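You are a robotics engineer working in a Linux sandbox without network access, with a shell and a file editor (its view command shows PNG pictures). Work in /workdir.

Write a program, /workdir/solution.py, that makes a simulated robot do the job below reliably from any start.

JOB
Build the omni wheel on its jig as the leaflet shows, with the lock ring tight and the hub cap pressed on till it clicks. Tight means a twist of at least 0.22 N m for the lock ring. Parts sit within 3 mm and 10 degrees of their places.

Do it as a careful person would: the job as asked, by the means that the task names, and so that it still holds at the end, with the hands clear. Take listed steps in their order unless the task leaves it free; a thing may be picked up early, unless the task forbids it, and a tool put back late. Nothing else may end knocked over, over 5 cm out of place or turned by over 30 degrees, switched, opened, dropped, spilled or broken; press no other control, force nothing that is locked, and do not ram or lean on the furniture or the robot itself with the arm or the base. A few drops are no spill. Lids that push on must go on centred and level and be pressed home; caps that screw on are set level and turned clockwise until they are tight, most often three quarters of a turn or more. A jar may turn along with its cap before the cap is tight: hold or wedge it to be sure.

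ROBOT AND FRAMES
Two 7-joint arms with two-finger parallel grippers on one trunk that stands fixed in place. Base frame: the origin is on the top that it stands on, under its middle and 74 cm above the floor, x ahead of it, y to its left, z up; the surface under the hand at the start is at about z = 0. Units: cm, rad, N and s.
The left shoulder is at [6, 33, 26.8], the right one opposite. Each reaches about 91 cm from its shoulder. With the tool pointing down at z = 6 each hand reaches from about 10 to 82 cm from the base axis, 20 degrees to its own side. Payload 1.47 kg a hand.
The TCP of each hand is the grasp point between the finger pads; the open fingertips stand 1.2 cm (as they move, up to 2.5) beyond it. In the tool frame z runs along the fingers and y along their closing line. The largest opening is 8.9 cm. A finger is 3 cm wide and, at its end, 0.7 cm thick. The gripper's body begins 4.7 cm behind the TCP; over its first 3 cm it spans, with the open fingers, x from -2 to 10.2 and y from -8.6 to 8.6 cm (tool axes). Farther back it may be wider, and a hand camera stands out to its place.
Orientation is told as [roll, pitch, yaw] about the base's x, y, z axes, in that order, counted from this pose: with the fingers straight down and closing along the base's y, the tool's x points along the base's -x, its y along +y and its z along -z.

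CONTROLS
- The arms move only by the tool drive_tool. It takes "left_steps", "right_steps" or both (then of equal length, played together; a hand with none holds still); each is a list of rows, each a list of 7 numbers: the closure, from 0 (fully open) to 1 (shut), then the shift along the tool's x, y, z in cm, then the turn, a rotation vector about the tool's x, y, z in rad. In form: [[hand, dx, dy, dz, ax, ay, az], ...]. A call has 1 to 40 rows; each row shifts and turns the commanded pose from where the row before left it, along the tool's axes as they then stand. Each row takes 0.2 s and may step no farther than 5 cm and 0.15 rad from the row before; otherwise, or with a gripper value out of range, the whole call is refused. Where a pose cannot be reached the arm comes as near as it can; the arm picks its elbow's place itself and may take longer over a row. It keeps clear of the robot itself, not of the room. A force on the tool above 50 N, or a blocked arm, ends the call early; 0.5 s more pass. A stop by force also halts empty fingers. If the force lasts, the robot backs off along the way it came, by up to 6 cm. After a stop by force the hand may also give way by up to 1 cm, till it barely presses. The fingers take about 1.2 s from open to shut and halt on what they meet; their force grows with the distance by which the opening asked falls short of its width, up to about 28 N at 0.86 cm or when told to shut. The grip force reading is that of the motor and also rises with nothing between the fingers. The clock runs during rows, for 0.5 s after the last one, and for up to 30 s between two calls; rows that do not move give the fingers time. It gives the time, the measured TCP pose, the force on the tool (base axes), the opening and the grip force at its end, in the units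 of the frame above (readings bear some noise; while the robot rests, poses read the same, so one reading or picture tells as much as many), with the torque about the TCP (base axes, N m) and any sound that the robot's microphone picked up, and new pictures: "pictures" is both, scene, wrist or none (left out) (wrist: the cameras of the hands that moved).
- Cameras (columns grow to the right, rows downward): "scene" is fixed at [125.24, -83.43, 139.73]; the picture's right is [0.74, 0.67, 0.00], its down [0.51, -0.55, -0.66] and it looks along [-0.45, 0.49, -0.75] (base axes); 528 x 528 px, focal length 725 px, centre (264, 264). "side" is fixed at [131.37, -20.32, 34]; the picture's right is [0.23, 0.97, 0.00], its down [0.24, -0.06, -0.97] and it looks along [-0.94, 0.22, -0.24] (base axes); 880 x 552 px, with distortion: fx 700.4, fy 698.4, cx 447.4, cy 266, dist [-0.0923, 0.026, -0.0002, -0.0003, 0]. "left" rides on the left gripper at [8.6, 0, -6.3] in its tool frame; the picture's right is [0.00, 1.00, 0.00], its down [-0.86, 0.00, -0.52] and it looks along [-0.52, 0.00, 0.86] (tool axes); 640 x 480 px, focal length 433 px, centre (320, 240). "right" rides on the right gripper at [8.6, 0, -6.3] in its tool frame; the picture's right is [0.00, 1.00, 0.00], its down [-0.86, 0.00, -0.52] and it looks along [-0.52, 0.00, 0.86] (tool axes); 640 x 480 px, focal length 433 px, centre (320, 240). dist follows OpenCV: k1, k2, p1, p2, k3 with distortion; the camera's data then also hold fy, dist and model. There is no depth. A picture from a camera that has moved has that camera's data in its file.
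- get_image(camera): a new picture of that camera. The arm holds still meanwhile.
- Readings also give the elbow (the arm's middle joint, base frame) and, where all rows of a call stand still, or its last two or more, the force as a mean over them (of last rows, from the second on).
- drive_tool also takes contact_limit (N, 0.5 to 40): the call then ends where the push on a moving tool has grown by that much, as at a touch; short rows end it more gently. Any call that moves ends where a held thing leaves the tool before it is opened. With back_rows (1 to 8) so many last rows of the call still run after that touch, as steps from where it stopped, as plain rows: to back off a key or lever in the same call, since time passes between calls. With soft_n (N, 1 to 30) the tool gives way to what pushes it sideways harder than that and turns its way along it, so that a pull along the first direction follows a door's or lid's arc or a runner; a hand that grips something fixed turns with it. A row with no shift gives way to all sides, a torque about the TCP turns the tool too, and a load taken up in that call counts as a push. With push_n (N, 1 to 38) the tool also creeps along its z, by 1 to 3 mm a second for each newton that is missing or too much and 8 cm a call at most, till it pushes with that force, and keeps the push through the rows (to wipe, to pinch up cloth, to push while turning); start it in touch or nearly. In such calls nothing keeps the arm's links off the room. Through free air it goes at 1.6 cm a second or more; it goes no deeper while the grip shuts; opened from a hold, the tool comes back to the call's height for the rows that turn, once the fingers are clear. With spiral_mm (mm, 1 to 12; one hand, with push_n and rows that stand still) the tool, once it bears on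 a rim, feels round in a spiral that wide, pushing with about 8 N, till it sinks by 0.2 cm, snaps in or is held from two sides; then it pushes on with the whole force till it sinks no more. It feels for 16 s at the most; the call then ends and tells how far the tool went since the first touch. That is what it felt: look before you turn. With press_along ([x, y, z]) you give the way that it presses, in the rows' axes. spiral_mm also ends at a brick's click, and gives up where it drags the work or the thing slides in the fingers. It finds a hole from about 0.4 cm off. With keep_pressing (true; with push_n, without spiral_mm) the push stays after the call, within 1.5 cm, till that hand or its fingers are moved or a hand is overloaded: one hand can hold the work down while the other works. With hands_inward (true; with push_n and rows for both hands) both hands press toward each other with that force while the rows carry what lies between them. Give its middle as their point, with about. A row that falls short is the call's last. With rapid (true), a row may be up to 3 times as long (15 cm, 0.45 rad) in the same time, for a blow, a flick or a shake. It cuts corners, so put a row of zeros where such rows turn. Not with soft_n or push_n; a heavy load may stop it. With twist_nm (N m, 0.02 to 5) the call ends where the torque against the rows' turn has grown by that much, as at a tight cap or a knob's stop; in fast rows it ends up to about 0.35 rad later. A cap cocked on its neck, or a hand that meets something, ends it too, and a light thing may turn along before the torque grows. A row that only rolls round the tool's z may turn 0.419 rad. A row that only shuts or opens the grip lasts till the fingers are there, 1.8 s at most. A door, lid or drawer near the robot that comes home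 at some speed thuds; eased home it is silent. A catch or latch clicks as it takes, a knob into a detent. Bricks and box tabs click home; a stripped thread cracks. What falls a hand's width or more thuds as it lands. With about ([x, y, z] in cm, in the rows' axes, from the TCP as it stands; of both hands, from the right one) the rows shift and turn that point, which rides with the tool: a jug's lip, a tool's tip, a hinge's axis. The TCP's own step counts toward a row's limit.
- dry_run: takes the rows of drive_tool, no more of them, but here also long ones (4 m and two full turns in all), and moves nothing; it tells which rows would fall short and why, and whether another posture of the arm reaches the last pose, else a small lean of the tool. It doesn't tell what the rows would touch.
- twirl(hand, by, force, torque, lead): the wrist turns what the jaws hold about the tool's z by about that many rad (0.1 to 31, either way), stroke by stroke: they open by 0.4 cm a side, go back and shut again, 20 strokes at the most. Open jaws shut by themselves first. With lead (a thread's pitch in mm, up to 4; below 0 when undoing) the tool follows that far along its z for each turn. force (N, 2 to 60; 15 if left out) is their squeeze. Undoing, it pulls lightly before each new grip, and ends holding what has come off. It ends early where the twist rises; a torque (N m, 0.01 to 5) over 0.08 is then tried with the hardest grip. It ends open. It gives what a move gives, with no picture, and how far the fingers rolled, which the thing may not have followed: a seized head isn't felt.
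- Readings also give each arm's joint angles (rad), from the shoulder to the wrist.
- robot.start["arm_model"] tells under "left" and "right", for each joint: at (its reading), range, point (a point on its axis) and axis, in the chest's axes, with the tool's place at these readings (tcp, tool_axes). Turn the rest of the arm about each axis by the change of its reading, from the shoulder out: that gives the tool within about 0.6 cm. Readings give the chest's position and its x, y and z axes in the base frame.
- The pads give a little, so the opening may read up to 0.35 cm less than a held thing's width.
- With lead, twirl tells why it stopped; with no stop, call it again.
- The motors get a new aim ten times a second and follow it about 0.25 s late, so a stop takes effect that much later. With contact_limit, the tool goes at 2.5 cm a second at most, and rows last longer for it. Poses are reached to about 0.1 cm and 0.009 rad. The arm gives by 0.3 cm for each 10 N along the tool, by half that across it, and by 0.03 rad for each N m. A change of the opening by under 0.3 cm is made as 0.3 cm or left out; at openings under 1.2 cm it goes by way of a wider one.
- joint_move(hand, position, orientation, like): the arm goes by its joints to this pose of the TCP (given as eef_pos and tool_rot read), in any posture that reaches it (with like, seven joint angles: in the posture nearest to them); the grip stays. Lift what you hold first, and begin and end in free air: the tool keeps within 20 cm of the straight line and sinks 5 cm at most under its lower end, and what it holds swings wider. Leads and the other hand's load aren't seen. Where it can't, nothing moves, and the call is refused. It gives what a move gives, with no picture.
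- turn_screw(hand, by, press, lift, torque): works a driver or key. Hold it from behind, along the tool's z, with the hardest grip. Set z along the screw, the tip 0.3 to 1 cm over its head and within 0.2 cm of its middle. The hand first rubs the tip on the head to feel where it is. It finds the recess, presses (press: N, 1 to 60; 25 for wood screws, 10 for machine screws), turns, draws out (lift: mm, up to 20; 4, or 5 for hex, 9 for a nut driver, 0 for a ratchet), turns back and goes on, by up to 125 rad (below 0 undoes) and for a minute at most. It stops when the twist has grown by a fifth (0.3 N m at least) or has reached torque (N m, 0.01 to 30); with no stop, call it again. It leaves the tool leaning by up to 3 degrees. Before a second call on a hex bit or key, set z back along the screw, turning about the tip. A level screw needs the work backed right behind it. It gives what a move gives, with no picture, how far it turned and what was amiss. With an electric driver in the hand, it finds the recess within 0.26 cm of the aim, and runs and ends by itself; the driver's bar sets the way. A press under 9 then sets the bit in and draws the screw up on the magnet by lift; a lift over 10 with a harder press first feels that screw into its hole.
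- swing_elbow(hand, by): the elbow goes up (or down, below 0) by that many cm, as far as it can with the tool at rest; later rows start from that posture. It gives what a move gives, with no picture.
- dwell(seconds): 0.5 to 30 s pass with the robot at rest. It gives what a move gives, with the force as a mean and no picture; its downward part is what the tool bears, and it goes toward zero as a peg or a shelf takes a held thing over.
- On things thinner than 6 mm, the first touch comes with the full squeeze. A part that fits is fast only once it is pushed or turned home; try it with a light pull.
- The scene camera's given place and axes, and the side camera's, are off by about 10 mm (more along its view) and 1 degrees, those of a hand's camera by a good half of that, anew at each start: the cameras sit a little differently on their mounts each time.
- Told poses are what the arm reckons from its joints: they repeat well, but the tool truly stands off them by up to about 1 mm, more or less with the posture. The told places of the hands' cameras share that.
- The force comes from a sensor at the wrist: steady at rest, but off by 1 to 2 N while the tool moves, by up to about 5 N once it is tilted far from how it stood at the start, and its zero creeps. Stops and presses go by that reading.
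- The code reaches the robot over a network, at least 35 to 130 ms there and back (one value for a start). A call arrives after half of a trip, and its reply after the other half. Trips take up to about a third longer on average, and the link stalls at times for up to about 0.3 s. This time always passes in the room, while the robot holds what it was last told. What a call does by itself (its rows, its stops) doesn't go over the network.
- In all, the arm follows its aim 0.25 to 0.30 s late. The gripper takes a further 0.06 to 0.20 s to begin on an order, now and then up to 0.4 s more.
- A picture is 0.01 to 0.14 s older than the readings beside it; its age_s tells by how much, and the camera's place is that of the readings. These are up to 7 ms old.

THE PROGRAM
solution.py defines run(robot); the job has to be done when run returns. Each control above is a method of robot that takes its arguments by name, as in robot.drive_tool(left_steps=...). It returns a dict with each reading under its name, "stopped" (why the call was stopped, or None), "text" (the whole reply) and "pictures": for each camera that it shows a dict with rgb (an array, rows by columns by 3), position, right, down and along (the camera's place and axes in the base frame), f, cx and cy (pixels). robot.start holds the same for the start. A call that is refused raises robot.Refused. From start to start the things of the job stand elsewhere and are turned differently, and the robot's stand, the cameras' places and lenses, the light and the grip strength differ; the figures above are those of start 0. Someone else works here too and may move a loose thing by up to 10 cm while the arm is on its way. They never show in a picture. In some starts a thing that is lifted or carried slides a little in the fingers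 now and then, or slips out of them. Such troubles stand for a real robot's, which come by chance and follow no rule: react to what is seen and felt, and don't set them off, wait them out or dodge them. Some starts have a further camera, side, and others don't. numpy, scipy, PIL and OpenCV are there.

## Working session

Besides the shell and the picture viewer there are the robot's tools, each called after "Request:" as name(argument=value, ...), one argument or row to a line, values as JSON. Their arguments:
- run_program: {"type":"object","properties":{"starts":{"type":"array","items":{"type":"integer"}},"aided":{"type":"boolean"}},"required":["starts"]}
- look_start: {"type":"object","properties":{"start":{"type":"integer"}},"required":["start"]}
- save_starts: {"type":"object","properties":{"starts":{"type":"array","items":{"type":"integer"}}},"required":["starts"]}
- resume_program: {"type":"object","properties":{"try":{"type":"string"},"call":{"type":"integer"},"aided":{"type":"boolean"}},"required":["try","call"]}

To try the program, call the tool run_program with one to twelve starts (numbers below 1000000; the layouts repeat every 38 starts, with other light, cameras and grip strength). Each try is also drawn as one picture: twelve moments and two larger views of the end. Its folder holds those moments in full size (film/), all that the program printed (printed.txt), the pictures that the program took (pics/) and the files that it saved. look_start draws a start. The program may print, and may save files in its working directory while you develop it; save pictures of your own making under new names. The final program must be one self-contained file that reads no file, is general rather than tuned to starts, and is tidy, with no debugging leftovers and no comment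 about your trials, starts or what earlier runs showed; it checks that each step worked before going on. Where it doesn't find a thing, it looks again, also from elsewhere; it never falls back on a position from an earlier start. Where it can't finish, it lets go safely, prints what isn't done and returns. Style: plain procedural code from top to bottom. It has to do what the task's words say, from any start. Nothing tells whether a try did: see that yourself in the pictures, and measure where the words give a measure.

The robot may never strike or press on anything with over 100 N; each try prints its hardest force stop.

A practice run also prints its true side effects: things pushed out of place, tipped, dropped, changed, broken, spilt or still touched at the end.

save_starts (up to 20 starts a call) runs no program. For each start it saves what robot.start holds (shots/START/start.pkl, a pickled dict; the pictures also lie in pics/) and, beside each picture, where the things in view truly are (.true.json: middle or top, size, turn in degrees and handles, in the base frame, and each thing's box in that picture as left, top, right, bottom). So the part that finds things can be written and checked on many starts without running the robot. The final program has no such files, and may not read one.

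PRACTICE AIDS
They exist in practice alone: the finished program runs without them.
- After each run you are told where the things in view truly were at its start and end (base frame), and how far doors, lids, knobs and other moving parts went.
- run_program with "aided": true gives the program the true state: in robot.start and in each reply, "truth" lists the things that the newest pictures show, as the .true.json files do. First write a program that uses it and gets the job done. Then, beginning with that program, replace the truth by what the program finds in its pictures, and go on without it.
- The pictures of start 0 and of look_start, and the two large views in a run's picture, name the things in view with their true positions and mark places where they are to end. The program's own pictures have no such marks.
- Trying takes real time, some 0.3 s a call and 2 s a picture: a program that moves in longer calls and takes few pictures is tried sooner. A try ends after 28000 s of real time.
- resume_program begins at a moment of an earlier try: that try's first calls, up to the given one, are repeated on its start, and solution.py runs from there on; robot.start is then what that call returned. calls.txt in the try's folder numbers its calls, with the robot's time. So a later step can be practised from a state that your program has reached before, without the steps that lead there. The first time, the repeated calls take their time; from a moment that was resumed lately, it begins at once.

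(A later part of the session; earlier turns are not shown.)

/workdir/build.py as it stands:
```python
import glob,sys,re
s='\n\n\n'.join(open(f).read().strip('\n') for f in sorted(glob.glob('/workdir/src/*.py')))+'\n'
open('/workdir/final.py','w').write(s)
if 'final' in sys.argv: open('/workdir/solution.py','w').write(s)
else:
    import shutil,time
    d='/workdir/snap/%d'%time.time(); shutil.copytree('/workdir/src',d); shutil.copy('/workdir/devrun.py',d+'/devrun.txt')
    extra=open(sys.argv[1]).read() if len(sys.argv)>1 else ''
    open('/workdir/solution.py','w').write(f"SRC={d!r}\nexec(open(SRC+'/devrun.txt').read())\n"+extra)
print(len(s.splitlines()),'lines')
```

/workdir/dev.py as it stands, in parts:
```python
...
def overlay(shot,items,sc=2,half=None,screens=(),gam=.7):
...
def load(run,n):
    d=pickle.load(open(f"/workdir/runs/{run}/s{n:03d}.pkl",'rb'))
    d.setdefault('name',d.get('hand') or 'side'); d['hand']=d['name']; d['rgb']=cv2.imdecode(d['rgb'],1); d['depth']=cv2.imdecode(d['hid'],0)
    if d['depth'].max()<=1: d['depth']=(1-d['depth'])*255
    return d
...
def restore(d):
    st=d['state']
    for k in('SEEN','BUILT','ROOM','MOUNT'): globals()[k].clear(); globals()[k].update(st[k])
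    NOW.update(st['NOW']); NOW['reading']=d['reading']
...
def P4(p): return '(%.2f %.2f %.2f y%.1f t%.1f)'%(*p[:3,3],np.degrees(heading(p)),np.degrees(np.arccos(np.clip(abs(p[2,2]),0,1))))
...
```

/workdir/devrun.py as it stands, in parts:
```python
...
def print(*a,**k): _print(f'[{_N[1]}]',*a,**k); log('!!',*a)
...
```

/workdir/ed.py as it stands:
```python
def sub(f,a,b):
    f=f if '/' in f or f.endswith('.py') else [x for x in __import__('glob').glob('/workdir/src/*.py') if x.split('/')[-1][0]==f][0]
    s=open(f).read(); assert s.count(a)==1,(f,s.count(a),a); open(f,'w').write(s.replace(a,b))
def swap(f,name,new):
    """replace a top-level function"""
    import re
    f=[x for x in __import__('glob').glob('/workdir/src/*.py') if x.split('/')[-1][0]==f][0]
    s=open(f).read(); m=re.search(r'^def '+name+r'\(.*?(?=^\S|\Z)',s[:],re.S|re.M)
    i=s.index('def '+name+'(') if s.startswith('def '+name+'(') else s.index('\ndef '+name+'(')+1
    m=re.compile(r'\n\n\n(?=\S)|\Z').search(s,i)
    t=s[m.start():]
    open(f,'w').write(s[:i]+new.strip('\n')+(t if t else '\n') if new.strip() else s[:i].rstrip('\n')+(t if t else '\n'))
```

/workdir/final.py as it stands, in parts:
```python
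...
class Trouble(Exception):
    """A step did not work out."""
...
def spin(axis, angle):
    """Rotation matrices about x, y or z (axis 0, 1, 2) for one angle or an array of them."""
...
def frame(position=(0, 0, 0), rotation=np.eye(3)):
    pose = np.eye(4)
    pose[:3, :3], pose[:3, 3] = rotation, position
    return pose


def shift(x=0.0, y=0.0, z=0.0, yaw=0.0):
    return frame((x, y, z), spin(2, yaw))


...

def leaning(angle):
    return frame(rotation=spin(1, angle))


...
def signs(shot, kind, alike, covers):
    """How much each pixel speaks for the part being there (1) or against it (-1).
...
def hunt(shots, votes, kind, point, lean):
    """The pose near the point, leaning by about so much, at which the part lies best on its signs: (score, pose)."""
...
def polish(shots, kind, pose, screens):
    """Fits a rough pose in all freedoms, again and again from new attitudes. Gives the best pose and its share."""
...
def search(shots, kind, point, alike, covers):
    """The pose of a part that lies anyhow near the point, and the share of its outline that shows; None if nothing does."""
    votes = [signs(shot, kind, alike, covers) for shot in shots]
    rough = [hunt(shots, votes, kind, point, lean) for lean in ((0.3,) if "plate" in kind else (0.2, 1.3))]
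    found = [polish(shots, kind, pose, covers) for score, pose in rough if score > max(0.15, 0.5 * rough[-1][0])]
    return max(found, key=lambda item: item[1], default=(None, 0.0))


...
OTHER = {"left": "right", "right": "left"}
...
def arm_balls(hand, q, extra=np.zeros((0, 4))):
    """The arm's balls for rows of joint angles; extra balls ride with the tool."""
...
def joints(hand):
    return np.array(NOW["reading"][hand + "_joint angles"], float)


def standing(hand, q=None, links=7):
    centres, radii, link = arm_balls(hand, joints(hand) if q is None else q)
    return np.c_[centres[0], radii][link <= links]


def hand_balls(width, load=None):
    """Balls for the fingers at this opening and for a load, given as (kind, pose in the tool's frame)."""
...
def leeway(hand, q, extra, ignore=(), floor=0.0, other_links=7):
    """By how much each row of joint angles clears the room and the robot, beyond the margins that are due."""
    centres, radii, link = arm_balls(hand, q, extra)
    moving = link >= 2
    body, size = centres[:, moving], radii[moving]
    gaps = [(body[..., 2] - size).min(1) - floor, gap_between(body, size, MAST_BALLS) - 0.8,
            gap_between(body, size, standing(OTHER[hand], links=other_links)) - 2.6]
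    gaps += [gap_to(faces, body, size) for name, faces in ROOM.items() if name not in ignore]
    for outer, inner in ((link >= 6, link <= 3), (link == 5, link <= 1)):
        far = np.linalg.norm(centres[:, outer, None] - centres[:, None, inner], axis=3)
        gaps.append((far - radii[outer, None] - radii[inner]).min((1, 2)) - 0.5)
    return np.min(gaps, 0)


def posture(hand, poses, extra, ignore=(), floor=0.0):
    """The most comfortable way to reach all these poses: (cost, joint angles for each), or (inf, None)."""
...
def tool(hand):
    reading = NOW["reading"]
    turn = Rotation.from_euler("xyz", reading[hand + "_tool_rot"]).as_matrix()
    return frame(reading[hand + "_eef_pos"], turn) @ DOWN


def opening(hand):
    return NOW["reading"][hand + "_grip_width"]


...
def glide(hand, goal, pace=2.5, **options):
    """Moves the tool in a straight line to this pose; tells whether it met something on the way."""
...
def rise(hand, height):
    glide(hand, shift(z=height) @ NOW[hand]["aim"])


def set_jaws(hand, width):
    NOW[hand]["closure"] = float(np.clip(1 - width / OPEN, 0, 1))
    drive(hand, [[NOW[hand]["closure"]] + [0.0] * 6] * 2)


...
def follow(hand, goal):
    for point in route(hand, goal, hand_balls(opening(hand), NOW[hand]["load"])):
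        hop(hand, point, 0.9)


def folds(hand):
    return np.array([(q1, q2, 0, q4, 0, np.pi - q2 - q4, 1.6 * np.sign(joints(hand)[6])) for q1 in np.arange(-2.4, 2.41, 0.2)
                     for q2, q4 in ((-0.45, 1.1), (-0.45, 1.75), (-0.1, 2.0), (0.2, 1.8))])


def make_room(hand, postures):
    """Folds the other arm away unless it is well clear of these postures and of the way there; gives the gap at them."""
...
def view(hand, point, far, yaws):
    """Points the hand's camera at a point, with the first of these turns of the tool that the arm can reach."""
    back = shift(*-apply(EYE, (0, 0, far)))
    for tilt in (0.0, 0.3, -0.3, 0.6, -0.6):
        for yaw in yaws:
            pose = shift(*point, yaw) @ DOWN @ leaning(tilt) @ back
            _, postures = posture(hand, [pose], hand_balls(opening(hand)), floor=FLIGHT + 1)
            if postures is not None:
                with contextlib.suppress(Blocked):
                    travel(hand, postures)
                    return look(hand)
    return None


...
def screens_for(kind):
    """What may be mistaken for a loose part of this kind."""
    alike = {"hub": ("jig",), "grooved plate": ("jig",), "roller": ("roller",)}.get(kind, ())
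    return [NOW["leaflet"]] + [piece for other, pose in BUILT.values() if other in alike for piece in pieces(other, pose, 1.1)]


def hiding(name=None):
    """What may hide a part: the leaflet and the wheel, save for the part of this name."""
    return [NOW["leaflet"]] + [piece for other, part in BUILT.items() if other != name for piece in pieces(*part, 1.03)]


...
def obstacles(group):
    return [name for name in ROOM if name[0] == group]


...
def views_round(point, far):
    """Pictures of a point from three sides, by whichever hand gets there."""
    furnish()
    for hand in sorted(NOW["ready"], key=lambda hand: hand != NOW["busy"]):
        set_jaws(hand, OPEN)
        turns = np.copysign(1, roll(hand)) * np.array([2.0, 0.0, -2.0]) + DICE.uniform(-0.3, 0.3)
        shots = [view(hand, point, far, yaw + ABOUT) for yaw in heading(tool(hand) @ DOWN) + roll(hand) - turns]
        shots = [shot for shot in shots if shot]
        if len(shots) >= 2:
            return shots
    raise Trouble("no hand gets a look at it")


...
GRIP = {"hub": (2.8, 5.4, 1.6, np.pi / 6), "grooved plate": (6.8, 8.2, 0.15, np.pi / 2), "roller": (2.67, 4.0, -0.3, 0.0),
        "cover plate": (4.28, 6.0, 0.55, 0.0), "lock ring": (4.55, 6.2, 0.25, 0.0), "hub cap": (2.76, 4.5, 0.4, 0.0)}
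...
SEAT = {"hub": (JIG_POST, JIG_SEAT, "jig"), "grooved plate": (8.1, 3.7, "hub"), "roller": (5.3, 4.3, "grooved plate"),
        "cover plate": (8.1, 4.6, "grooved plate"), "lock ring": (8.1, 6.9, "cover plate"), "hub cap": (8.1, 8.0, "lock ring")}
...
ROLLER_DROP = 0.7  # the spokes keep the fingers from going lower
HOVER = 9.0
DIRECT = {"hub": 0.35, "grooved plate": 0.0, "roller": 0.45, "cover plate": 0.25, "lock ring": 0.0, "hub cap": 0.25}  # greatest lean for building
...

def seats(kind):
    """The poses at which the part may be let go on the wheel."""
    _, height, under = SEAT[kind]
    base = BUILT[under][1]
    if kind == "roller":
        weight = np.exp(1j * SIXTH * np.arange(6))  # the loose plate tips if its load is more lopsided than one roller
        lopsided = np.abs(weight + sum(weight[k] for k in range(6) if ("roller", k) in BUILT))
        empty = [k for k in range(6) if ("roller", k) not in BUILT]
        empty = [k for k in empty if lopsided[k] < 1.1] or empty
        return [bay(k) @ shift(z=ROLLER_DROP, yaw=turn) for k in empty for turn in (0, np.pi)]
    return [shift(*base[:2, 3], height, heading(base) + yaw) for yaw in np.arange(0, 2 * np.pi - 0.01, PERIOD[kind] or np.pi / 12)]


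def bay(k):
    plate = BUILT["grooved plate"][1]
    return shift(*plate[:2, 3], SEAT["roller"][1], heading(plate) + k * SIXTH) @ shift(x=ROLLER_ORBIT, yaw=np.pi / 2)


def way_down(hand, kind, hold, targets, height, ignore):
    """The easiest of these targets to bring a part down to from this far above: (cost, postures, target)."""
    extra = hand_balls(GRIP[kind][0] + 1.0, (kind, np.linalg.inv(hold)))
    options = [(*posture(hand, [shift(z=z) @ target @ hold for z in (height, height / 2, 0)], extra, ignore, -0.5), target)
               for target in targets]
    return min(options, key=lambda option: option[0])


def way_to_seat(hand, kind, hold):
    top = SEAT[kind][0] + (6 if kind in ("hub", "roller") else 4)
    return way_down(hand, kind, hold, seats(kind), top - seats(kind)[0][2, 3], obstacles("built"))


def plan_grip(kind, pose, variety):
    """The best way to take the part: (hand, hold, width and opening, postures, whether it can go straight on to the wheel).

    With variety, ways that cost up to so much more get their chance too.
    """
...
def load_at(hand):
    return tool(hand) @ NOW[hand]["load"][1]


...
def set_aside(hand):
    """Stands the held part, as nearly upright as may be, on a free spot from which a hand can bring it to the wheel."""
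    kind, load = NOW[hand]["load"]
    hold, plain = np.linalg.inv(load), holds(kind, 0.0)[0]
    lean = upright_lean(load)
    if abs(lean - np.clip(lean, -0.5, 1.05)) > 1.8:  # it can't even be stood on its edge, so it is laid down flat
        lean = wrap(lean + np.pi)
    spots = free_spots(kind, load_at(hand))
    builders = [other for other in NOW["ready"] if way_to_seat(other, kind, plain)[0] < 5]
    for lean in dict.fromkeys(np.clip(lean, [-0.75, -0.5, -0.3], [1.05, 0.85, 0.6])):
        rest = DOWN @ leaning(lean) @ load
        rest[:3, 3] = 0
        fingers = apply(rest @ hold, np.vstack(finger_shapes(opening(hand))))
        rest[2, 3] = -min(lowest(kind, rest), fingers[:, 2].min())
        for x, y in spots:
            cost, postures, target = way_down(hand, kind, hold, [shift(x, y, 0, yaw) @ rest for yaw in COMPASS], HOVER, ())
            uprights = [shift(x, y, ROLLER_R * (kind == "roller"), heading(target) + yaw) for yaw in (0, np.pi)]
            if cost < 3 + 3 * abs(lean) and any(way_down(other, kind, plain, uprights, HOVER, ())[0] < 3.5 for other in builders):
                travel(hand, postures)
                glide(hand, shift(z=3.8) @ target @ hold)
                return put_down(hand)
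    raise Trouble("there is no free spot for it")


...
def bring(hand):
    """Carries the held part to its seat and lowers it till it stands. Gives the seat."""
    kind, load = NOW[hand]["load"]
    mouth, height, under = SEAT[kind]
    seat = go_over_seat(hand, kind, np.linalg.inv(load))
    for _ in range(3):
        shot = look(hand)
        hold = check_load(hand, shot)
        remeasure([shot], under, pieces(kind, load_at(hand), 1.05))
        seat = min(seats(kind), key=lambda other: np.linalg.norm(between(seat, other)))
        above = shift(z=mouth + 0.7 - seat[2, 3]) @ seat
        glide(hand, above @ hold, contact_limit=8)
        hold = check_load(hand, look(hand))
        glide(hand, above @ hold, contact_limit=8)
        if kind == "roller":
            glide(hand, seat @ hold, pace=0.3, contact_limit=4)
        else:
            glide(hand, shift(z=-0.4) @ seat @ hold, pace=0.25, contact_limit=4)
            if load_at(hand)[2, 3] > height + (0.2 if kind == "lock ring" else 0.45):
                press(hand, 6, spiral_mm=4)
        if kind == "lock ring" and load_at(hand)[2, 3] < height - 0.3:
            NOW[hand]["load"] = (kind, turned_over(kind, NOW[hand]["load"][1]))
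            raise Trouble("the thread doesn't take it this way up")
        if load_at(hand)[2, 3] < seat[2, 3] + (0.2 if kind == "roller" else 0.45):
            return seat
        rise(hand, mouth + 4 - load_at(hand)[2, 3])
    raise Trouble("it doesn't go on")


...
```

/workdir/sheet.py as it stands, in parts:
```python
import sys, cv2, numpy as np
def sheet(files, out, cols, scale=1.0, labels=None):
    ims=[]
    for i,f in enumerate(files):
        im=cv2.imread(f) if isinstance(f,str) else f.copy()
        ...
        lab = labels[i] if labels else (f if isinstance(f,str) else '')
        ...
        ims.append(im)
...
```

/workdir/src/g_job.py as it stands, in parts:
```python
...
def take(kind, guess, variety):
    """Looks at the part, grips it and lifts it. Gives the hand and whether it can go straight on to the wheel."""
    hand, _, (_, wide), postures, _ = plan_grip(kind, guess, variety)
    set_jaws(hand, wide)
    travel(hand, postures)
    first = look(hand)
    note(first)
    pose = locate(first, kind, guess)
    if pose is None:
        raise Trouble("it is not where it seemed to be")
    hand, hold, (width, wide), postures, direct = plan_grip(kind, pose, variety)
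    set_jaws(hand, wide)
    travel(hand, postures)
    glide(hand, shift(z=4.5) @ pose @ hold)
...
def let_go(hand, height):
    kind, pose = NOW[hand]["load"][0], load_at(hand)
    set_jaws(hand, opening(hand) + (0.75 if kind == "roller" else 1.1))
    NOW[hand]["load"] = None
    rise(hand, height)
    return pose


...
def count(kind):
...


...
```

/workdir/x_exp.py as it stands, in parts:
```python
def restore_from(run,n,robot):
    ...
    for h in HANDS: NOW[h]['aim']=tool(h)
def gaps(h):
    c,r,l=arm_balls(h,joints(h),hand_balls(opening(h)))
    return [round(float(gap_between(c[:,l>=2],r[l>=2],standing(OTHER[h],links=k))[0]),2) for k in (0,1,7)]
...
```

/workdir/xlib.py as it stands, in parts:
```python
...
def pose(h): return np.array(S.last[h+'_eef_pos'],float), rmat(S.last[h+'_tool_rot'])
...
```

```bash
cd /workdir; cat > /tmp/e5.py <<'E'
from ed import *
sub('g','''def seats(kind):
    """The poses at which the part may be let go on the wheel."""''','''def seats(kind, cant=0.0):
    """The poses at which the part may be let go on the wheel; a roller may be canted toward the hub, and the hand with it."""''')
sub('g','''        return [bay(k) @ shift(z=ROLLER_DROP, yaw=turn) for k in empty for turn in (0, np.pi)]''',
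'''        return [bay(k) @ frame((0, 0, ROLLER_DROP + 2.2 * cant), spin(0, -cant) @ spin(2, turn)) for k in empty for turn in (0, np.pi)]''')
sub('g','''HOVER = 9.0''','''CANT = 0.22
HOVER = 9.0''')
swap('g','way_down','''
def way_down(hand, kind, hold, targets, height, ignore):
    """The easiest of these targets to bring a part down to from this far above: (cost, postures, target)."""
    extra, options = hand_balls(GRIP[kind][0] + 1.0, (kind, np.linalg.inv(hold))), []
    for target in targets:
        up = (target if target[2, 2] > 0.95 else np.eye(3))[:3, 2]
        options.append((*posture(hand, [shift(*z * up) @ target @ hold for z in (height, height / 2, 0)], extra, ignore, -0.5), target))
    return min(options, key=lambda option: option[0])
''')
swap('g','way_to_seat','''
def way_to_seat(hand, kind, hold):
    height = SEAT[kind][0] + (6 if kind in ("hub", "roller") else 4) - seats(kind)[0][2, 3]
    cost, postures, seat = way_down(hand, kind, hold, seats(kind), height, obstacles("built"))
    if postures is None and kind == "roller":
        cost, postures, seat = way_down(hand, kind, hold, seats(kind, CANT), height, obstacles("built"))
        cost += 3.5
    return cost, postures, seat
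''')
sub('g','seat = min(seats(kind), key=','seat = min(seats(kind) + seats(kind, CANT), key=')
sub('g','if way_to_seat(other, kind, plain)[0] < 5]','if way_to_seat(other, kind, plain)[0] < 7]')
sub('d','''standing(OTHER[hand], links=other_links)) - 2.6]''','''standing(OTHER[hand], links=other_links)) - (2.6 if other_links else 2.4)]''')
E
PYTHONPATH=. python3 /tmp/e5.py; python3 - <<'E'
s=open('x_exp.py').read()
open('x_res.py','w').write(s[:s.index('def gaps')]+'''
def survey(robot): restore_from(*RES,robot)
''')
E
(cat x_res.py; echo "RES=('027_start10',66)
_mount3=mount
def mount(kind):
    if kind=='cover plate': raise Trouble('enough')
    return _mount3(kind)") > x_exp.py; python3 build.py x_exp.py
```

```text
1768 lines
```

Request:
resume_program(
  try="027_start10",
  call=331,
  aided=true,
)

```text
start 10: the program ran to its end; ended at 749 s after 100 calls; force stops 0; side effects: none; picture: runs/032_start10/film.png
truly, at the start (base frame, cm): wheel hub middle [10.4, -10.3, 2.8], turned 113.0 degrees; grooved plate middle [15.3, 6.7, 0.5], turned -4.0 degrees; cover plate middle [40.4, 2.5, 0.7], turned 3.0 degrees; roller middle [20.6, -43.0, 2.4], turned -180.0 degrees; roller middle [20.6, -51.0, 2.4], turned 0.0 degrees; roller middle [25.6, -43.0, 2.4], turned -180.0 degrees; roller middle [25.6, -51.0, 2.4], turned 0.0 degrees; roller middle [30.6, -43.0, 2.4], turned -180.0 degrees; roller middle [30.7, -51.0, 2.4], turned -180.0 degrees; lock ring middle [32.8, -33.4, 0.6], turned 67.0 degrees; hub cap middle [10.5, -52.7, 0.8], turned 21.0 degrees; wheel leaflet middle [49.2, -30.2, 13.3], turned -92.0 degrees; roller board middle [25.6, -47.0, 0.7], turned -90.0 degrees
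truly, at the end (base frame, cm): wheel hub middle [21.5, -25.0, 5.3], turned 150.0 degrees; grooved plate middle [21.5, -25.0, 4.2], turned 30.0 degrees; cover plate middle [40.4, 2.5, 0.7], turned 3.0 degrees; roller middle [21.4, -30.1, 4.3], turned -90.0 degrees; roller middle [17.0, -22.4, 4.3], turned -30.0 degrees; roller middle [21.5, -19.8, 4.3], turned -90.0 degrees; roller middle [25.9, -22.3, 4.3], turned -151.0 degrees; roller middle [16.9, -27.5, 4.3], turned 29.0 degrees; roller middle [25.9, -27.7, 4.3], turned -29.0 degrees; lock ring middle [32.8, -33.4, 0.6], turned 67.0 degrees; hub cap middle [10.5, -52.7, 0.8], turned 21.0 degrees; roller board middle [25.6, -47.0, 0.7], turned -90.0 degrees; wheel leaflet middle [49.2, -30.2, 13.3], turned -92.0 degrees
[21] roller: it has shifted in the fingers
[95] Stopped: enough.
[96] Not put on: cover plate, lock ring, hub cap.
```

```bash
cd /workdir; grep -v "remeasure\|judge\|hunt" runs/032_start10/log.txt | cut -c1-220
```

```text
[0 t=564 r=1] plan_grip roller (30.67 -42.96 2.35 y0.0 t0.0) right lean 0.10 direct True q [-0.5  -0.24  0.15  2.88 -0.    0.58  2.78]
[4 t=569 r=6] fit_round roller [1] (30.61 -42.98 2.32 y-89.7 t0.0) 0.85 mid [ 30.61 -42.98   2.32] tilt 0 truth [([30.7, -43.0, 2.4], 90)] [-89.0]
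[4 t=569 r=6] plan_grip roller (30.61 -42.98 2.32 y-89.7 t0.0) right lean 0.10 direct True q [-0.41 -0.26 -0.02  2.93  0.17  0.53 -2.15]
[9 t=580 r=12] fit_round roller [1, 2] (30.67 -42.98 2.19 y-90.1 t0.0) 0.88 mid [ 30.67 -42.98   2.19] tilt 0 truth [([30.7, -43.0, 2.4], 90)] [-89.0]
[9 t=580 r=12]   fit take roller [2] (30.67 -42.89 2.35 y-90.3 t0.0) 0.93   err -0.03 0.11 -0.05 yaw -0 
[14 t=587 r=15]   fit take roller [3] (30.65 -42.86 2.35 y-89.7 t0.0) 0.88   err -0.05 0.14 -0.05 yaw 1 
[14 t=587 r=15] seen_in_hand 0.91 ()
[18 t=596 r=22] seen_in_hand 0.80 (0.7264367816091954,)
[18 t=596 r=22] check_load [-0.   -0.04 -0.03  0.   -0.    0.  ] w 2.68
[21 t=600 r=28] seen_in_hand 0.56 (0.7264367816091954,)
[21 t=600 r=28] !! roller: it has shifted in the fingers
[27 t=610 r=36]     drive_tool {'contact_limit': 3} (21.29 -10.29 3.68 y-89.9 t5.5) F [0.0, -0.6, 0.8] T [0.07, 0.05, 0.0] stopped in row 10 (right hand): touch
[29 t=613 r=37] let_go (21.28 -10.29 1.31 y90.9 t0.0) up 1.00 tool (21.27 -10.36 12.70 y-89.9 t5.4)
[39 t=627 r=45] mount =========== roller done
[39 t=627 r=47] plan_grip roller (21.28 -10.29 1.31 y90.9 t0.0) left lean -0.00 direct True q [ 1.23  0.3   0.    2.29 -0.    0.55 -0.32]
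[48 t=644 r=55] fit_round roller [9] (21.12 -10.19 1.25 y-89.2 t0.0) 0.95 mid [ 21.12 -10.19   1.25] tilt 0 truth [([21.1, -10.2, 1.3], 90)] [-90.0]
[48 t=644 r=57] plan_grip roller (21.12 -10.19 1.25 y-89.2 t0.0) left lean 0.00 direct True q [ 1.23  0.3   0.    2.29 -0.    0.55 -0.32]
[53 t=650 r=60] fit_round roller [9, 10] (21.10 -10.21 1.29 y-89.3 t0.0) 0.96 mid [ 21.1  -10.21   1.29] tilt 0 truth [([21.1, -10.2, 1.3], 90)] [-90.0]
[53 t=650 r=60]   fit take roller [10] (21.10 -10.26 1.35 y-89.4 t0.0) 0.94   err -0.00 -0.06 0.05 yaw -0 
[58 t=657 r=64]   fit take roller [11] (21.18 -10.31 1.35 y-89.0 t0.0) 0.91   err 0.08 -0.21 0.05 yaw -1 
[58 t=657 r=64] seen_in_hand 0.91 ()
[64 t=665 r=71] seen_in_hand 0.87 (0.7272727272727273,)
[64 t=665 r=71] check_load [ 0.    0.04  0.    0.   -0.    0.  ] w 2.64
[67 t=669 r=75] seen_in_hand 0.86 (0.7272727272727273,)
[67 t=669 r=75] check_load [ 0.    0.05  0.07  0.   -0.    0.  ] w 2.64
[69 t=671 r=76] bring (16.96 -27.62 5.48 y-60.3 t12.6) part (17.01 -27.61 5.51 y-60.3 t12.7) q [1.29 0.61 0.04 1.66 0.26 0.83 0.09]
[71 t=674 r=78] let_go (17.01 -27.61 5.51 y-60.3 t12.7) up 0.98 tool (17.28 -27.25 13.62 y-60.4 t12.6)
[72 t=676 r=79]     drive_tool {} (17.52 -27.22 13.57 y-60.3 t12.9) F [3.5, 1.5, -1.7] T [-0.08, 0.21, 0.0] the right upper arm leant on something, up to 5 N
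[72 t=676 r=79] refused right [-2.19 -0.1  -0.2   2.   -0.02  1.24 -1.58] [-2.4  -0.1   0.    2.    0.    1.24 -1.6 ] [1.28 0.53 0.04 1.62 0.24 0.95 0.12]
[72 t=676 r=79]     joint_move {} (-27.02 -63.35 28.02 y-46.0 t0.1) F [0.1, -0.2, 0.0] T [0.03, 0.03, 0.0] the right upper arm leant on something, up to 5 N
[72 t=676 r=79] refused right [-2.19 -0.1  -0.2   2.   -0.02  1.24 -1.58] [-2.26 -0.1  -0.13  2.   -0.01  1.24 -1.59] [1.28 0.53 0.04 1.62 0.24 0.95 0.12]
[72 t=676 r=79]     joint_move {} (-27.02 -63.35 28.02 y-46.0 t0.1) F [0.1, -0.2, 0.0] T [0.03, 0.03, 0.0] the right upper arm leant on something, up to 5 N
[72 t=676 r=80] refused right [-2.19 -0.1  -0.2   2.   -0.02  1.24 -1.58] [-2.34 -0.03 -0.19  1.92  0.08  1.17 -1.47] [1.28 0.53 0.04 1.62 0.24 0.95 0.12]
[72 t=676 r=80]     joint_move {} (-27.02 -63.35 28.02 y-46.0 t0.1) F [0.1, -0.2, 0.0] T [0.03, 0.03, 0.0] the right upper arm leant on something, up to 5 N
[72 t=676 r=80] refused right [-2.19 -0.1  -0.2   2.   -0.02  1.24 -1.58] [-2.24 -0.08 -0.19  1.97  0.01  1.22 -1.54] [1.28 0.53 0.04 1.62 0.24 0.95 0.12]
[72 t=676 r=80]     joint_move {} (-27.02 -63.35 28.02 y-46.0 t0.1) F [0.1, -0.2, 0.0] T [0.03, 0.03, 0.0] the right upper arm leant on something, up to 5 N
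[73 t=710 r=151]     joint_move {} (22.31 -23.48 16.16 y61.5 t0.1) F [-0.2, 0.3, -0.6] T [-0.04, -0.04, 0.0] the right upper arm leant on something, up to 6 N
[95 t=747 r=175] mount =========== roller done
[95 t=747 r=175] !! Stopped: enough.
[96 t=749 r=176] !! Not put on: cover plate, lock ring, hub cap.
[96 t=749 r=176] end
```

```bash
cd /workdir; cat > /tmp/c9.py <<'E'
exec(open('/workdir/dev.py').read())
ql=np.array([1.28,0.53,0.04,1.62,0.24,0.95,0.12]); qr=np.array([-2.19,-0.1,-0.2,2.,-0.02,1.24,-1.58])
ex=hand_balls(3.4)
c,r,l=arm_balls('left',ql,ex); B=standing('right',qr)
g=cdist(c[0],B[:,:3])-r[:,None]-B[:,3]
for k in np.argsort(g.ravel())[:6]:
    i,j=np.unravel_index(k,g.shape); print('%.2f'%g[i,j],l[i],np.vstack([ARM_BALLS,ex])[i],c[0,i],ARM_LINK[j],ARM_BALLS[j],B[j])
ims=[]
for n in (4,5):
    d=load('032_start10',n); restore(d); h=d['name']; MOUNT[h]=d['mount']
    ims.append(overlay(d,[('roller',load_at(h))],sc=2,half=130)); print(P4(tool(h)),joints(h))
cv2.imwrite('/tmp/o.png',np.hstack(ims))
E
python3 /tmp/c9.py; ls runs/032_start10/film; grep -l "leant" runs/0*/log.txt
```

```text
2.93 7 [ 0.    4.1  -3.96  1.8 ] [ 14.905 -28.673  18.062] 1 [ 0.   0.  -8.   5.2] [  6.  -33.   18.8   5.2]
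3.33 7 [ 0.  -2.5 -8.3  3.6] [ 17.099 -27.443  21.944] 1 [0.  4.  0.  5.2] [  9.257 -35.322  26.8     5.2  ]
3.39 7 [ 0.  -2.5 -8.3  3.6] [ 17.099 -27.443  21.944] 2 [0.  8.  0.  5.2] [ 12.515 -37.643  26.8     5.2  ]
3.42 7 [ 0.    4.1  -3.96  1.8 ] [ 14.905 -28.673  18.062] 0 [  0.    0.  -12.    5.2] [  6.  -33.   14.8   5.2]
3.64 7 [ 0.  -2.5 -8.3  3.6] [ 17.099 -27.443  21.944] 1 [ 0.   0.  -4.   5.2] [  6.  -33.   22.8   5.2]
3.95 7 [ 0.    3.   -2.16  1.5 ] [ 15.493 -28.339  16.064] 0 [  0.    0.  -12.    5.2] [  6.  -33.   14.8   5.2]
(26.17 -27.62 13.66 y-120.2 t5.5) [ 0.3   -0.833  0.024  2.962 -0.052  1.084  2.442]
(26.13 -27.64 8.52 y-120.2 t5.4) [ 0.284 -0.688  0.042  3.058 -0.052  0.841  2.45 ]
00_564s.png
01_594s.png
02_594s.png
03_626s.png
04_626s.png
05_660s.png
06_660s.png
07_710s.png
08_710s.png
09_749s.png
10_749s.png
11_749s.png
runs/019_start13/log.txt
runs/026_start0/log.txt
runs/032_start10/log.txt
```

View /tmp/o.png

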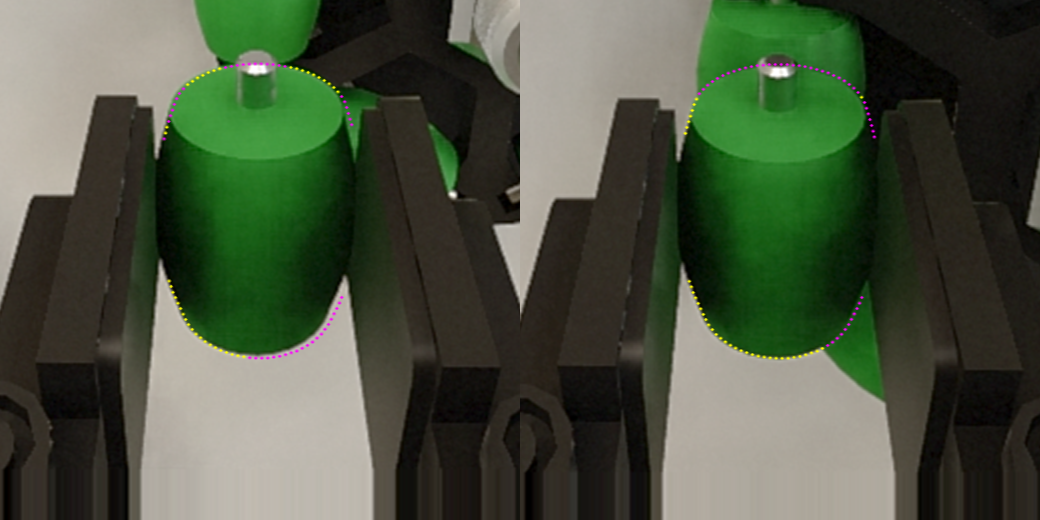

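```bash
cd /workdir; ls runs/032_start10/pics | tail -12; python3 - <<'E'
import cv2,numpy as np
a=[cv2.imread(f'/workdir/runs/032_start10/film/{n}.png') for n in('05_660s','07_710s')]
print(a[0].shape); cv2.imwrite('/tmp/o.png',np.hstack(a))
E
grep -B3 -A1 "leant" runs/019_start13/log.txt | head -8 | cut -c1-220; sed -n 68,76p runs/032_start10/calls.txt
```

```text
430_left.json
430_left.png
437_left.json
437_left.png
440_left.json
440_left.png
453_left.json
453_left.png
461_left.json
461_left.png
473_left.json
473_left.png
(400, 640, 3)
[393 t=609 r=905] check_load [ 0.   -0.01 -0.04  0.   -0.    0.  ] w 4.56
[395 t=613 r=909]     drive_tool {'contact_limit': 4} (32.84 -2.47 9.46 y-134.9 t0.1) F [0.1, 0.0, 0.7] T [-0.03, -0.03, -0.01] stopped in row 10 (left hand): touch
[395 t=613 r=909] bring (32.87 -2.42 6.90 y15.3 t0.0) part (32.86 -2.42 6.85 y15.2 t0.1) q [ 0.95  0.12 -0.03  2.31  0.01  0.71 -1.44]
[406 t=630 r=936]     drive_tool {'twist_nm': 0.2} (32.91 -2.35 8.80 y80.9 t0.1) F [-1.0, -1.4, 1.9] T [-0.05, -0.05, -0.02] the left forearm leant on something, up to 17 N
[441 t=713 r=1037]     twirl {} (32.89 -2.49 8.53 y-100.3 t0.6) F [0.0, -0.1, 0.1] T [0.0, -0.01, -0.02] fingers rolled: 6.301 | strokes: 4
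68 160.3 s drive_tool
69 161.5 s dwell
70 161.6 s get_image
71 163.3 s drive_tool
72 165.3 s joint_move
73 166.7 s joint_move
74 168.1 s joint_move
75 169.2 s dwell
76 169.3 s get_image
```

View /tmp/o.png

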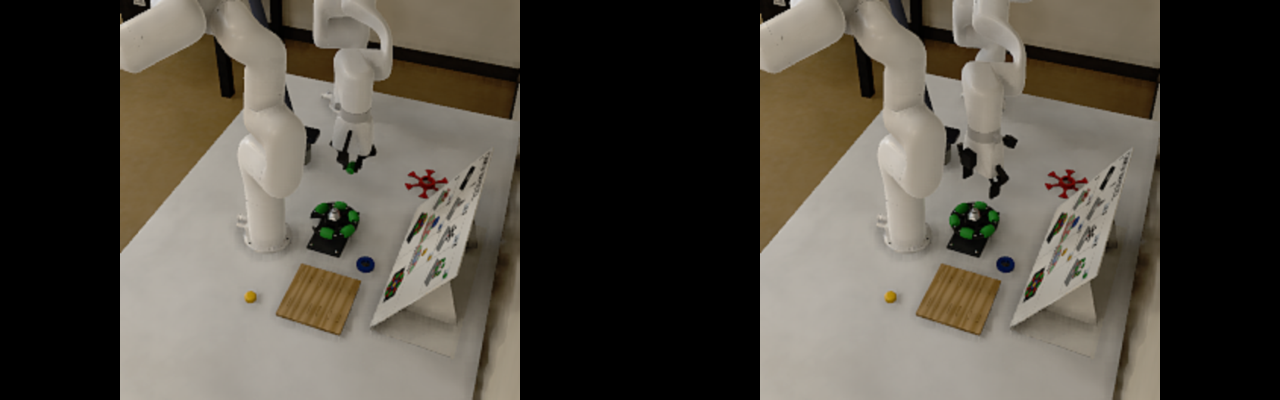

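```bash
cd /workdir; cat > /tmp/e6.py <<'E'
from ed import *
swap('e','travel','''
def travel(hand, postures, width=None):
    """Goes to the first of these postures, with the other arm out of the way of them all.

    Given a width, the jaws narrow to it before setting out or widen to it on arrival.
    """
    NOW["busy"] = hand
    if width and width < opening(hand) - 0.15:
        set_jaws(hand, width)
    if make_room(hand, postures) < 3.5:  # this arm may itself be what hems the other one in
        make_room(OTHER[hand], folds(OTHER[hand])[::4])
        make_room(hand, postures)
    follow(hand, postures[0])
    if width and abs(width - opening(hand)) > 0.15:
        set_jaws(hand, width)
''')
sub('e','''hand_balls(opening(hand)), floor=FLIGHT + 1)''','''hand_balls(OPEN), floor=FLIGHT + 1)''')
sub('e','''                    travel(hand, postures)
                    return look''','''                    travel(hand, postures, OPEN)
                    return look''')
sub('f','''        set_jaws(hand, OPEN)
''','')
s=open('src/g_job.py').read(); a='''    set_jaws(hand, wide)
    travel(hand, postures)
'''; print(s.count(a)); open('src/g_job.py','w').write(s.replace(a,'''    travel(hand, postures, wide)
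'''))
sub('a','''def leaning(angle)''','''def lift(pose, height):
    """A shift along the axis of a thing that stands about upright, else straight up."""
    return shift(*height * (pose if pose[2, 2] > 0.95 else np.eye(4))[:3, 2])


def leaning(angle)''')
swap('g','way_down','''
def way_down(hand, kind, hold, targets, height, ignore):
    """The easiest of these targets to bring a part down to from this far above: (cost, postures, target)."""
    extra = hand_balls(GRIP[kind][0] + 1.0, (kind, np.linalg.inv(hold)))
    options = [(*posture(hand, [lift(target, z) @ target @ hold for z in (height, height / 2, 0)], extra, ignore, -0.5), target)
               for target in targets]
    return min(options, key=lambda option: option[0])
''')
sub('g','''    NOW[hand]["load"] = None
    rise(hand, height)
''','''    NOW[hand]["load"] = None
    glide(hand, lift(pose, height) @ NOW[hand]["aim"])
''')
E
PYTHONPATH=. python3 /tmp/e6.py; cat > /tmp/c10.py <<'E'
exec(open('/workdir/dev.py').read())
ims=[]
for ns in ((25,26,27),(28,29,30)):
    S=[load('027_start22',n) for n in ns]; restore(S[-1]); k='grooved plate'
    votes=[signs(s,k,screens_for(k),hiding()[1:]) for s in S]
    sc,p=hunt(S,votes,k,(31.5,-15,2),0.3); p2,sh=polish(S,k,p,hiding()[1:]); print(sc,P4(p),P4(p2),sh,[t for t in S[0]['reading']['truth'] if t['name']==k])
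    ims.append(np.hstack([overlay(s,[(k,p2)],sc=2,half=130,screens=hiding()[1:]) for s in S]))
cv2.imwrite('/tmp/o.png',ims[0])
E
python3 /tmp/c10.py
```

```text
3
0.151174396276474 (31.53 -14.74 5.01 y86.5 t17.4) (31.68 -14.87 5.33 y86.8 t19.2) 0.6119909502262444 [{'name': 'grooved plate', 'centre': [31.6, -15.1, 5.8], 'size': [12.0, 12.6, 0.9], 'yaw': -30.0, 'tilt': 19, 'foot_top_z': [2.6, 8.9]}]
0.09330001473426819 (31.71 -14.77 5.04 y26.8 t18.1) (31.69 -14.86 5.36 y28.3 t19.3) 0.5816091954022988 [{'name': 'grooved plate', 'centre': [31.6, -15.1, 5.8], 'size': [12.0, 12.6, 0.9], 'yaw': -30.0, 'tilt': 19, 'foot_top_z': [2.6, 8.9]}]
```

View /tmp/o.png

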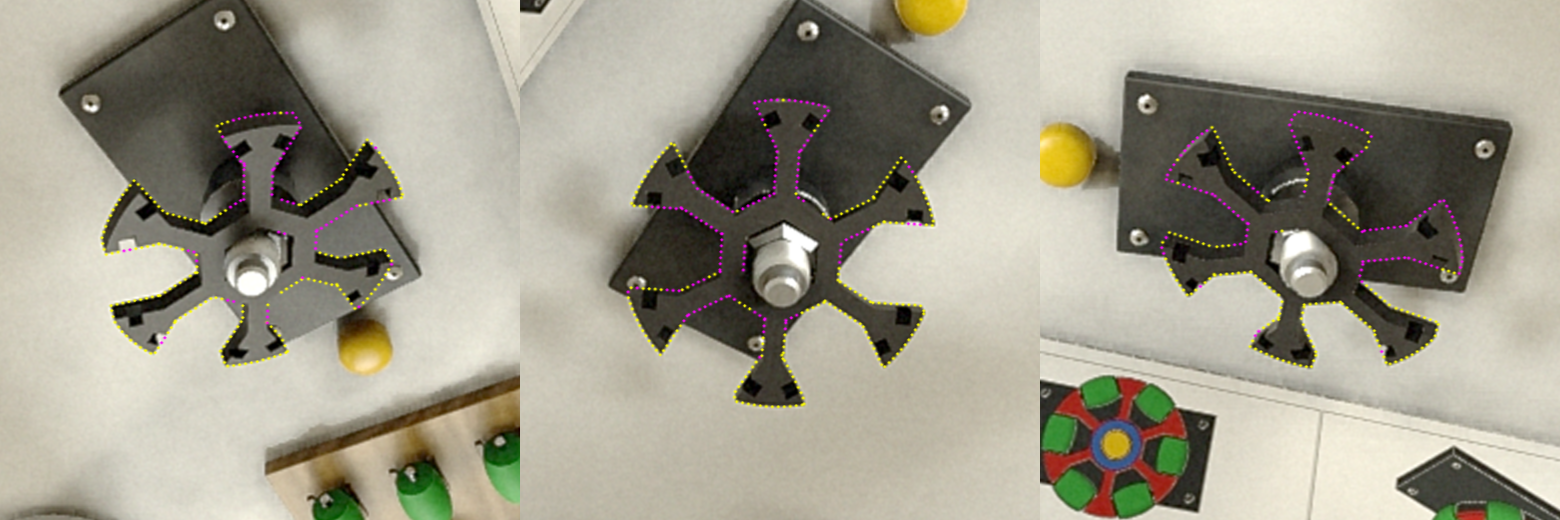

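```bash
cd /workdir; cat > /tmp/e7.py <<'E'
from ed import *
sub('c','''    rough = [hunt(shots, votes, kind, point, lean) for lean in ((0.3,) if "plate" in kind else (0.2, 1.3))]
    found = [polish(shots, kind, pose, covers) for score, pose in rough if score > max(0.15, 0.5 * rough[-1][0])]
''','''    leans, least = ((0.3,), 0.03) if "plate" in kind else ((0.2, 1.3), 0.15)
    rough = [hunt(shots, votes, kind, point, lean) for lean in leans]
    found = [polish(shots, kind, pose, covers) for score, pose in rough if score > max(least, 0.5 * rough[-1][0])]
''')
E
PYTHONPATH=. python3 /tmp/e7.py
cat > res.sh <<'E'
#!/bin/bash
# res.sh run shot stopkind [extra]
cd /workdir
(cat x_res.py; echo "RES=('$1',$2)
_mount3=mount
def mount(kind):
    if kind=='$3': raise Trouble('enough')
    return _mount3(kind)"; [ -n "$4" ] && cat $4) > x_exp.py; python3 build.py x_exp.py
python3 -c "import pickle; print('call',pickle.load(open('/workdir/runs/$1/s%03d.pkl'%$2,'rb'))['call'])"
E
chmod +x res.sh; ./res.sh 027_start22 24 roller
```

```text
1776 lines
call 111
```

Request:
resume_program(
  try="027_start22",
  call=111,
  aided=true,
)

```text
start 22: the program ran to its end; ended at 312 s after 78 calls; force stops 0; side effects: none; picture: runs/033_start22/film.png
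truly, at the start (base frame, cm): wheel hub middle [15.7, -22.5, 2.8], turned 40.0 degrees; grooved plate middle [22.4, 3.0, 0.5], turned -41.0 degrees; cover plate middle [27.3, 24.9, 0.7], turned 105.0 degrees; roller middle [24.6, -35.2, 2.4], turned 173.0 degrees; roller middle [23.6, -43.1, 2.4], turned -7.0 degrees; roller middle [29.6, -35.8, 2.4], turned 173.0 degrees; roller middle [28.6, -43.7, 2.4], turned -7.0 degrees; roller middle [34.6, -36.4, 2.4], turned 173.0 degrees; roller middle [33.6, -44.3, 2.4], turned 173.0 degrees; lock ring middle [46.9, -42.5, 0.6], turned -171.0 degrees; hub cap middle [31.4, -26.1, 0.8], turned 34.0 degrees; wheel leaflet middle [53.5, -13.4, 13.3], turned -97.0 degrees; roller board middle [29.1, -39.8, 0.7], turned -97.0 degrees
truly, at the end (base frame, cm): wheel hub middle [31.5, -15.0, 5.3], turned 90.0 degrees; grooved plate middle [31.5, -15.0, 4.2], turned -30.0 degrees; cover plate middle [27.3, 24.9, 0.7], turned 105.0 degrees; roller middle [24.6, -35.2, 2.4], turned 173.0 degrees; roller middle [23.6, -43.1, 2.4], turned -7.0 degrees; roller middle [29.6, -35.8, 2.4], turned 173.0 degrees; roller middle [28.6, -43.7, 2.4], turned -7.0 degrees; roller middle [34.6, -36.4, 2.4], turned 173.0 degrees; roller middle [33.6, -44.3, 2.4], turned 173.0 degrees; lock ring middle [46.9, -42.5, 0.6], turned -171.0 degrees; hub cap middle [31.4, -26.1, 0.8], turned 34.0 degrees; wheel leaflet middle [53.5, -13.4, 13.3], turned -97.0 degrees; roller board middle [29.1, -39.8, 0.7], turned -97.0 degrees
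[77] Stopped: enough.
[78] Not put on: roller, cover plate, lock ring, hub cap.
```

```bash
cd /workdir; grep -v "remeasure\|hunt" runs/033_start22/log.txt | cut -c1-220 | head -60
```

```text
[11 t=208 r=112] polish grooved plate [1, 2, 3] 0.58 mid [ 31.76 -15.01   5.76] tilt 19 truth [([31.6, -15.1, 5.8], 19)]
[20 t=224 r=126] polish grooved plate [4, 5, 6] 0.58 mid [ 31.69 -15.07   5.72] tilt 19 truth [([31.6, -15.1, 5.8], 19)]
[20 t=224 r=126] examine grooved plate mid [ 31.69 -15.07   5.72] tilt 19 truth [([31.6, -15.1, 5.8], 19)]
[20 t=224 r=126] plan_grip grooved plate (31.61 -14.94 5.29 y28.2 t19.2) left lean 0.00 direct True q [ 1.07  0.71  0.01  1.44 -0.    1.32  2.09]
[31 t=252 r=144]     drive_tool {'contact_limit': 3} (17.25 -14.19 2.13 y30.0 t0.2) F [0.1, 0.1, 0.9] T [-0.01, 0.01, -0.01] stopped in row 10 (left hand): touch
[33 t=255 r=145] let_go (17.30 -14.17 0.00 y-0.2 t0.2) up 1.00 tool (17.28 -14.24 11.19 y30.1 t0.2)
[43 t=267 r=152]   fit judge hub [7, 8, 9] (31.60 -14.97 2.43 y90.3 t0.2) 0.86   err 0.10 0.03 -0.07 yaw 0 
[43 t=267 r=152] judge hub True [-0.05 -0.03 -0.07  0.   -0.    0.01]
[43 t=267 r=153] plan_grip grooved plate (17.30 -14.17 0.00 y-0.2 t0.0) left lean -0.00 direct True q [ 1.34  0.4  -0.    2.19  0.    0.56 -2.33]
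[47 t=271 r=156] fit_round grooved plate [10] (17.32 -14.19 0.00 y0.2 t0.0) 0.81 mid [ 17.32 -14.19   0.45] tilt 0 truth [([17.2, -14.3, 0.5], 0)] [-60.0]
[47 t=271 r=156] plan_grip grooved plate (17.32 -14.19 0.00 y0.2 t0.0) left lean -0.00 direct True q [ 1.34  0.4   0.    2.18 -0.    0.56 -2.33]
[51 t=275 r=159] fit_round grooved plate [10, 11] (17.27 -14.21 -0.01 y0.1 t0.0) 0.70 mid [ 17.27 -14.21   0.44] tilt 0 truth [([17.2, -14.3, 0.5], 0)] [-60.0]
[51 t=275 r=159]   fit take grooved plate [11] (17.24 -14.22 0.00 y0.1 t0.0) 0.88   err 0.04 0.08 0.00 yaw 0 
[56 t=281 r=164]   fit take grooved plate [12] (17.25 -14.25 0.00 y-0.1 t0.0) 0.80   err -0.05 0.05 0.00 yaw -0 
[56 t=281 r=164] seen_in_hand 0.84 ()
[60 t=286 r=168] seen_in_hand 0.84 (0.6718707940780619,)
[60 t=286 r=168] check_load [-0.03 -0.05 -0.01  0.    0.    0.  ] w 6.79
[63 t=290 r=172] seen_in_hand 0.76 (0.6718707940780619,)
[63 t=290 r=172] check_load [-0.02 -0.04 -0.01  0.    0.    0.  ] w 6.79
[65 t=296 r=178]     drive_tool {'contact_limit': 4} (31.53 -14.90 5.86 y179.6 t0.1) F [-0.1, -0.2, 1.2] T [0.02, -0.03, 0.0] stopped in row 22 (left hand): touch
[65 t=296 r=178] bring (31.54 -15.00 3.70 y29.5 t0.0) part (31.56 -14.99 3.69 y29.6 t0.1) q [ 1.04  0.47  0.04  1.93 -0.03  0.74 -2.05]
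[67 t=298 r=180] let_go (31.56 -14.99 3.69 y29.6 t0.1) up 1.00 tool (31.52 -14.87 11.86 y179.6 t0.0)
[77 t=310 r=188]   fit judge grooved plate [15, 16, 17] (31.61 -14.93 3.64 y89.7 t0.3) 0.54   err 0.11 0.07 -0.06 yaw -0 
[77 t=310 r=188] judge grooved plate True [ 0.07 -0.08 -0.06 -0.   -0.    0.  ]
[77 t=310 r=188] mount =========== grooved plate done
[77 t=310 r=188] !! Stopped: enough.
[78 t=312 r=188] !! Not put on: roller, cover plate, lock ring, hub cap.
[78 t=312 r=188] end
```

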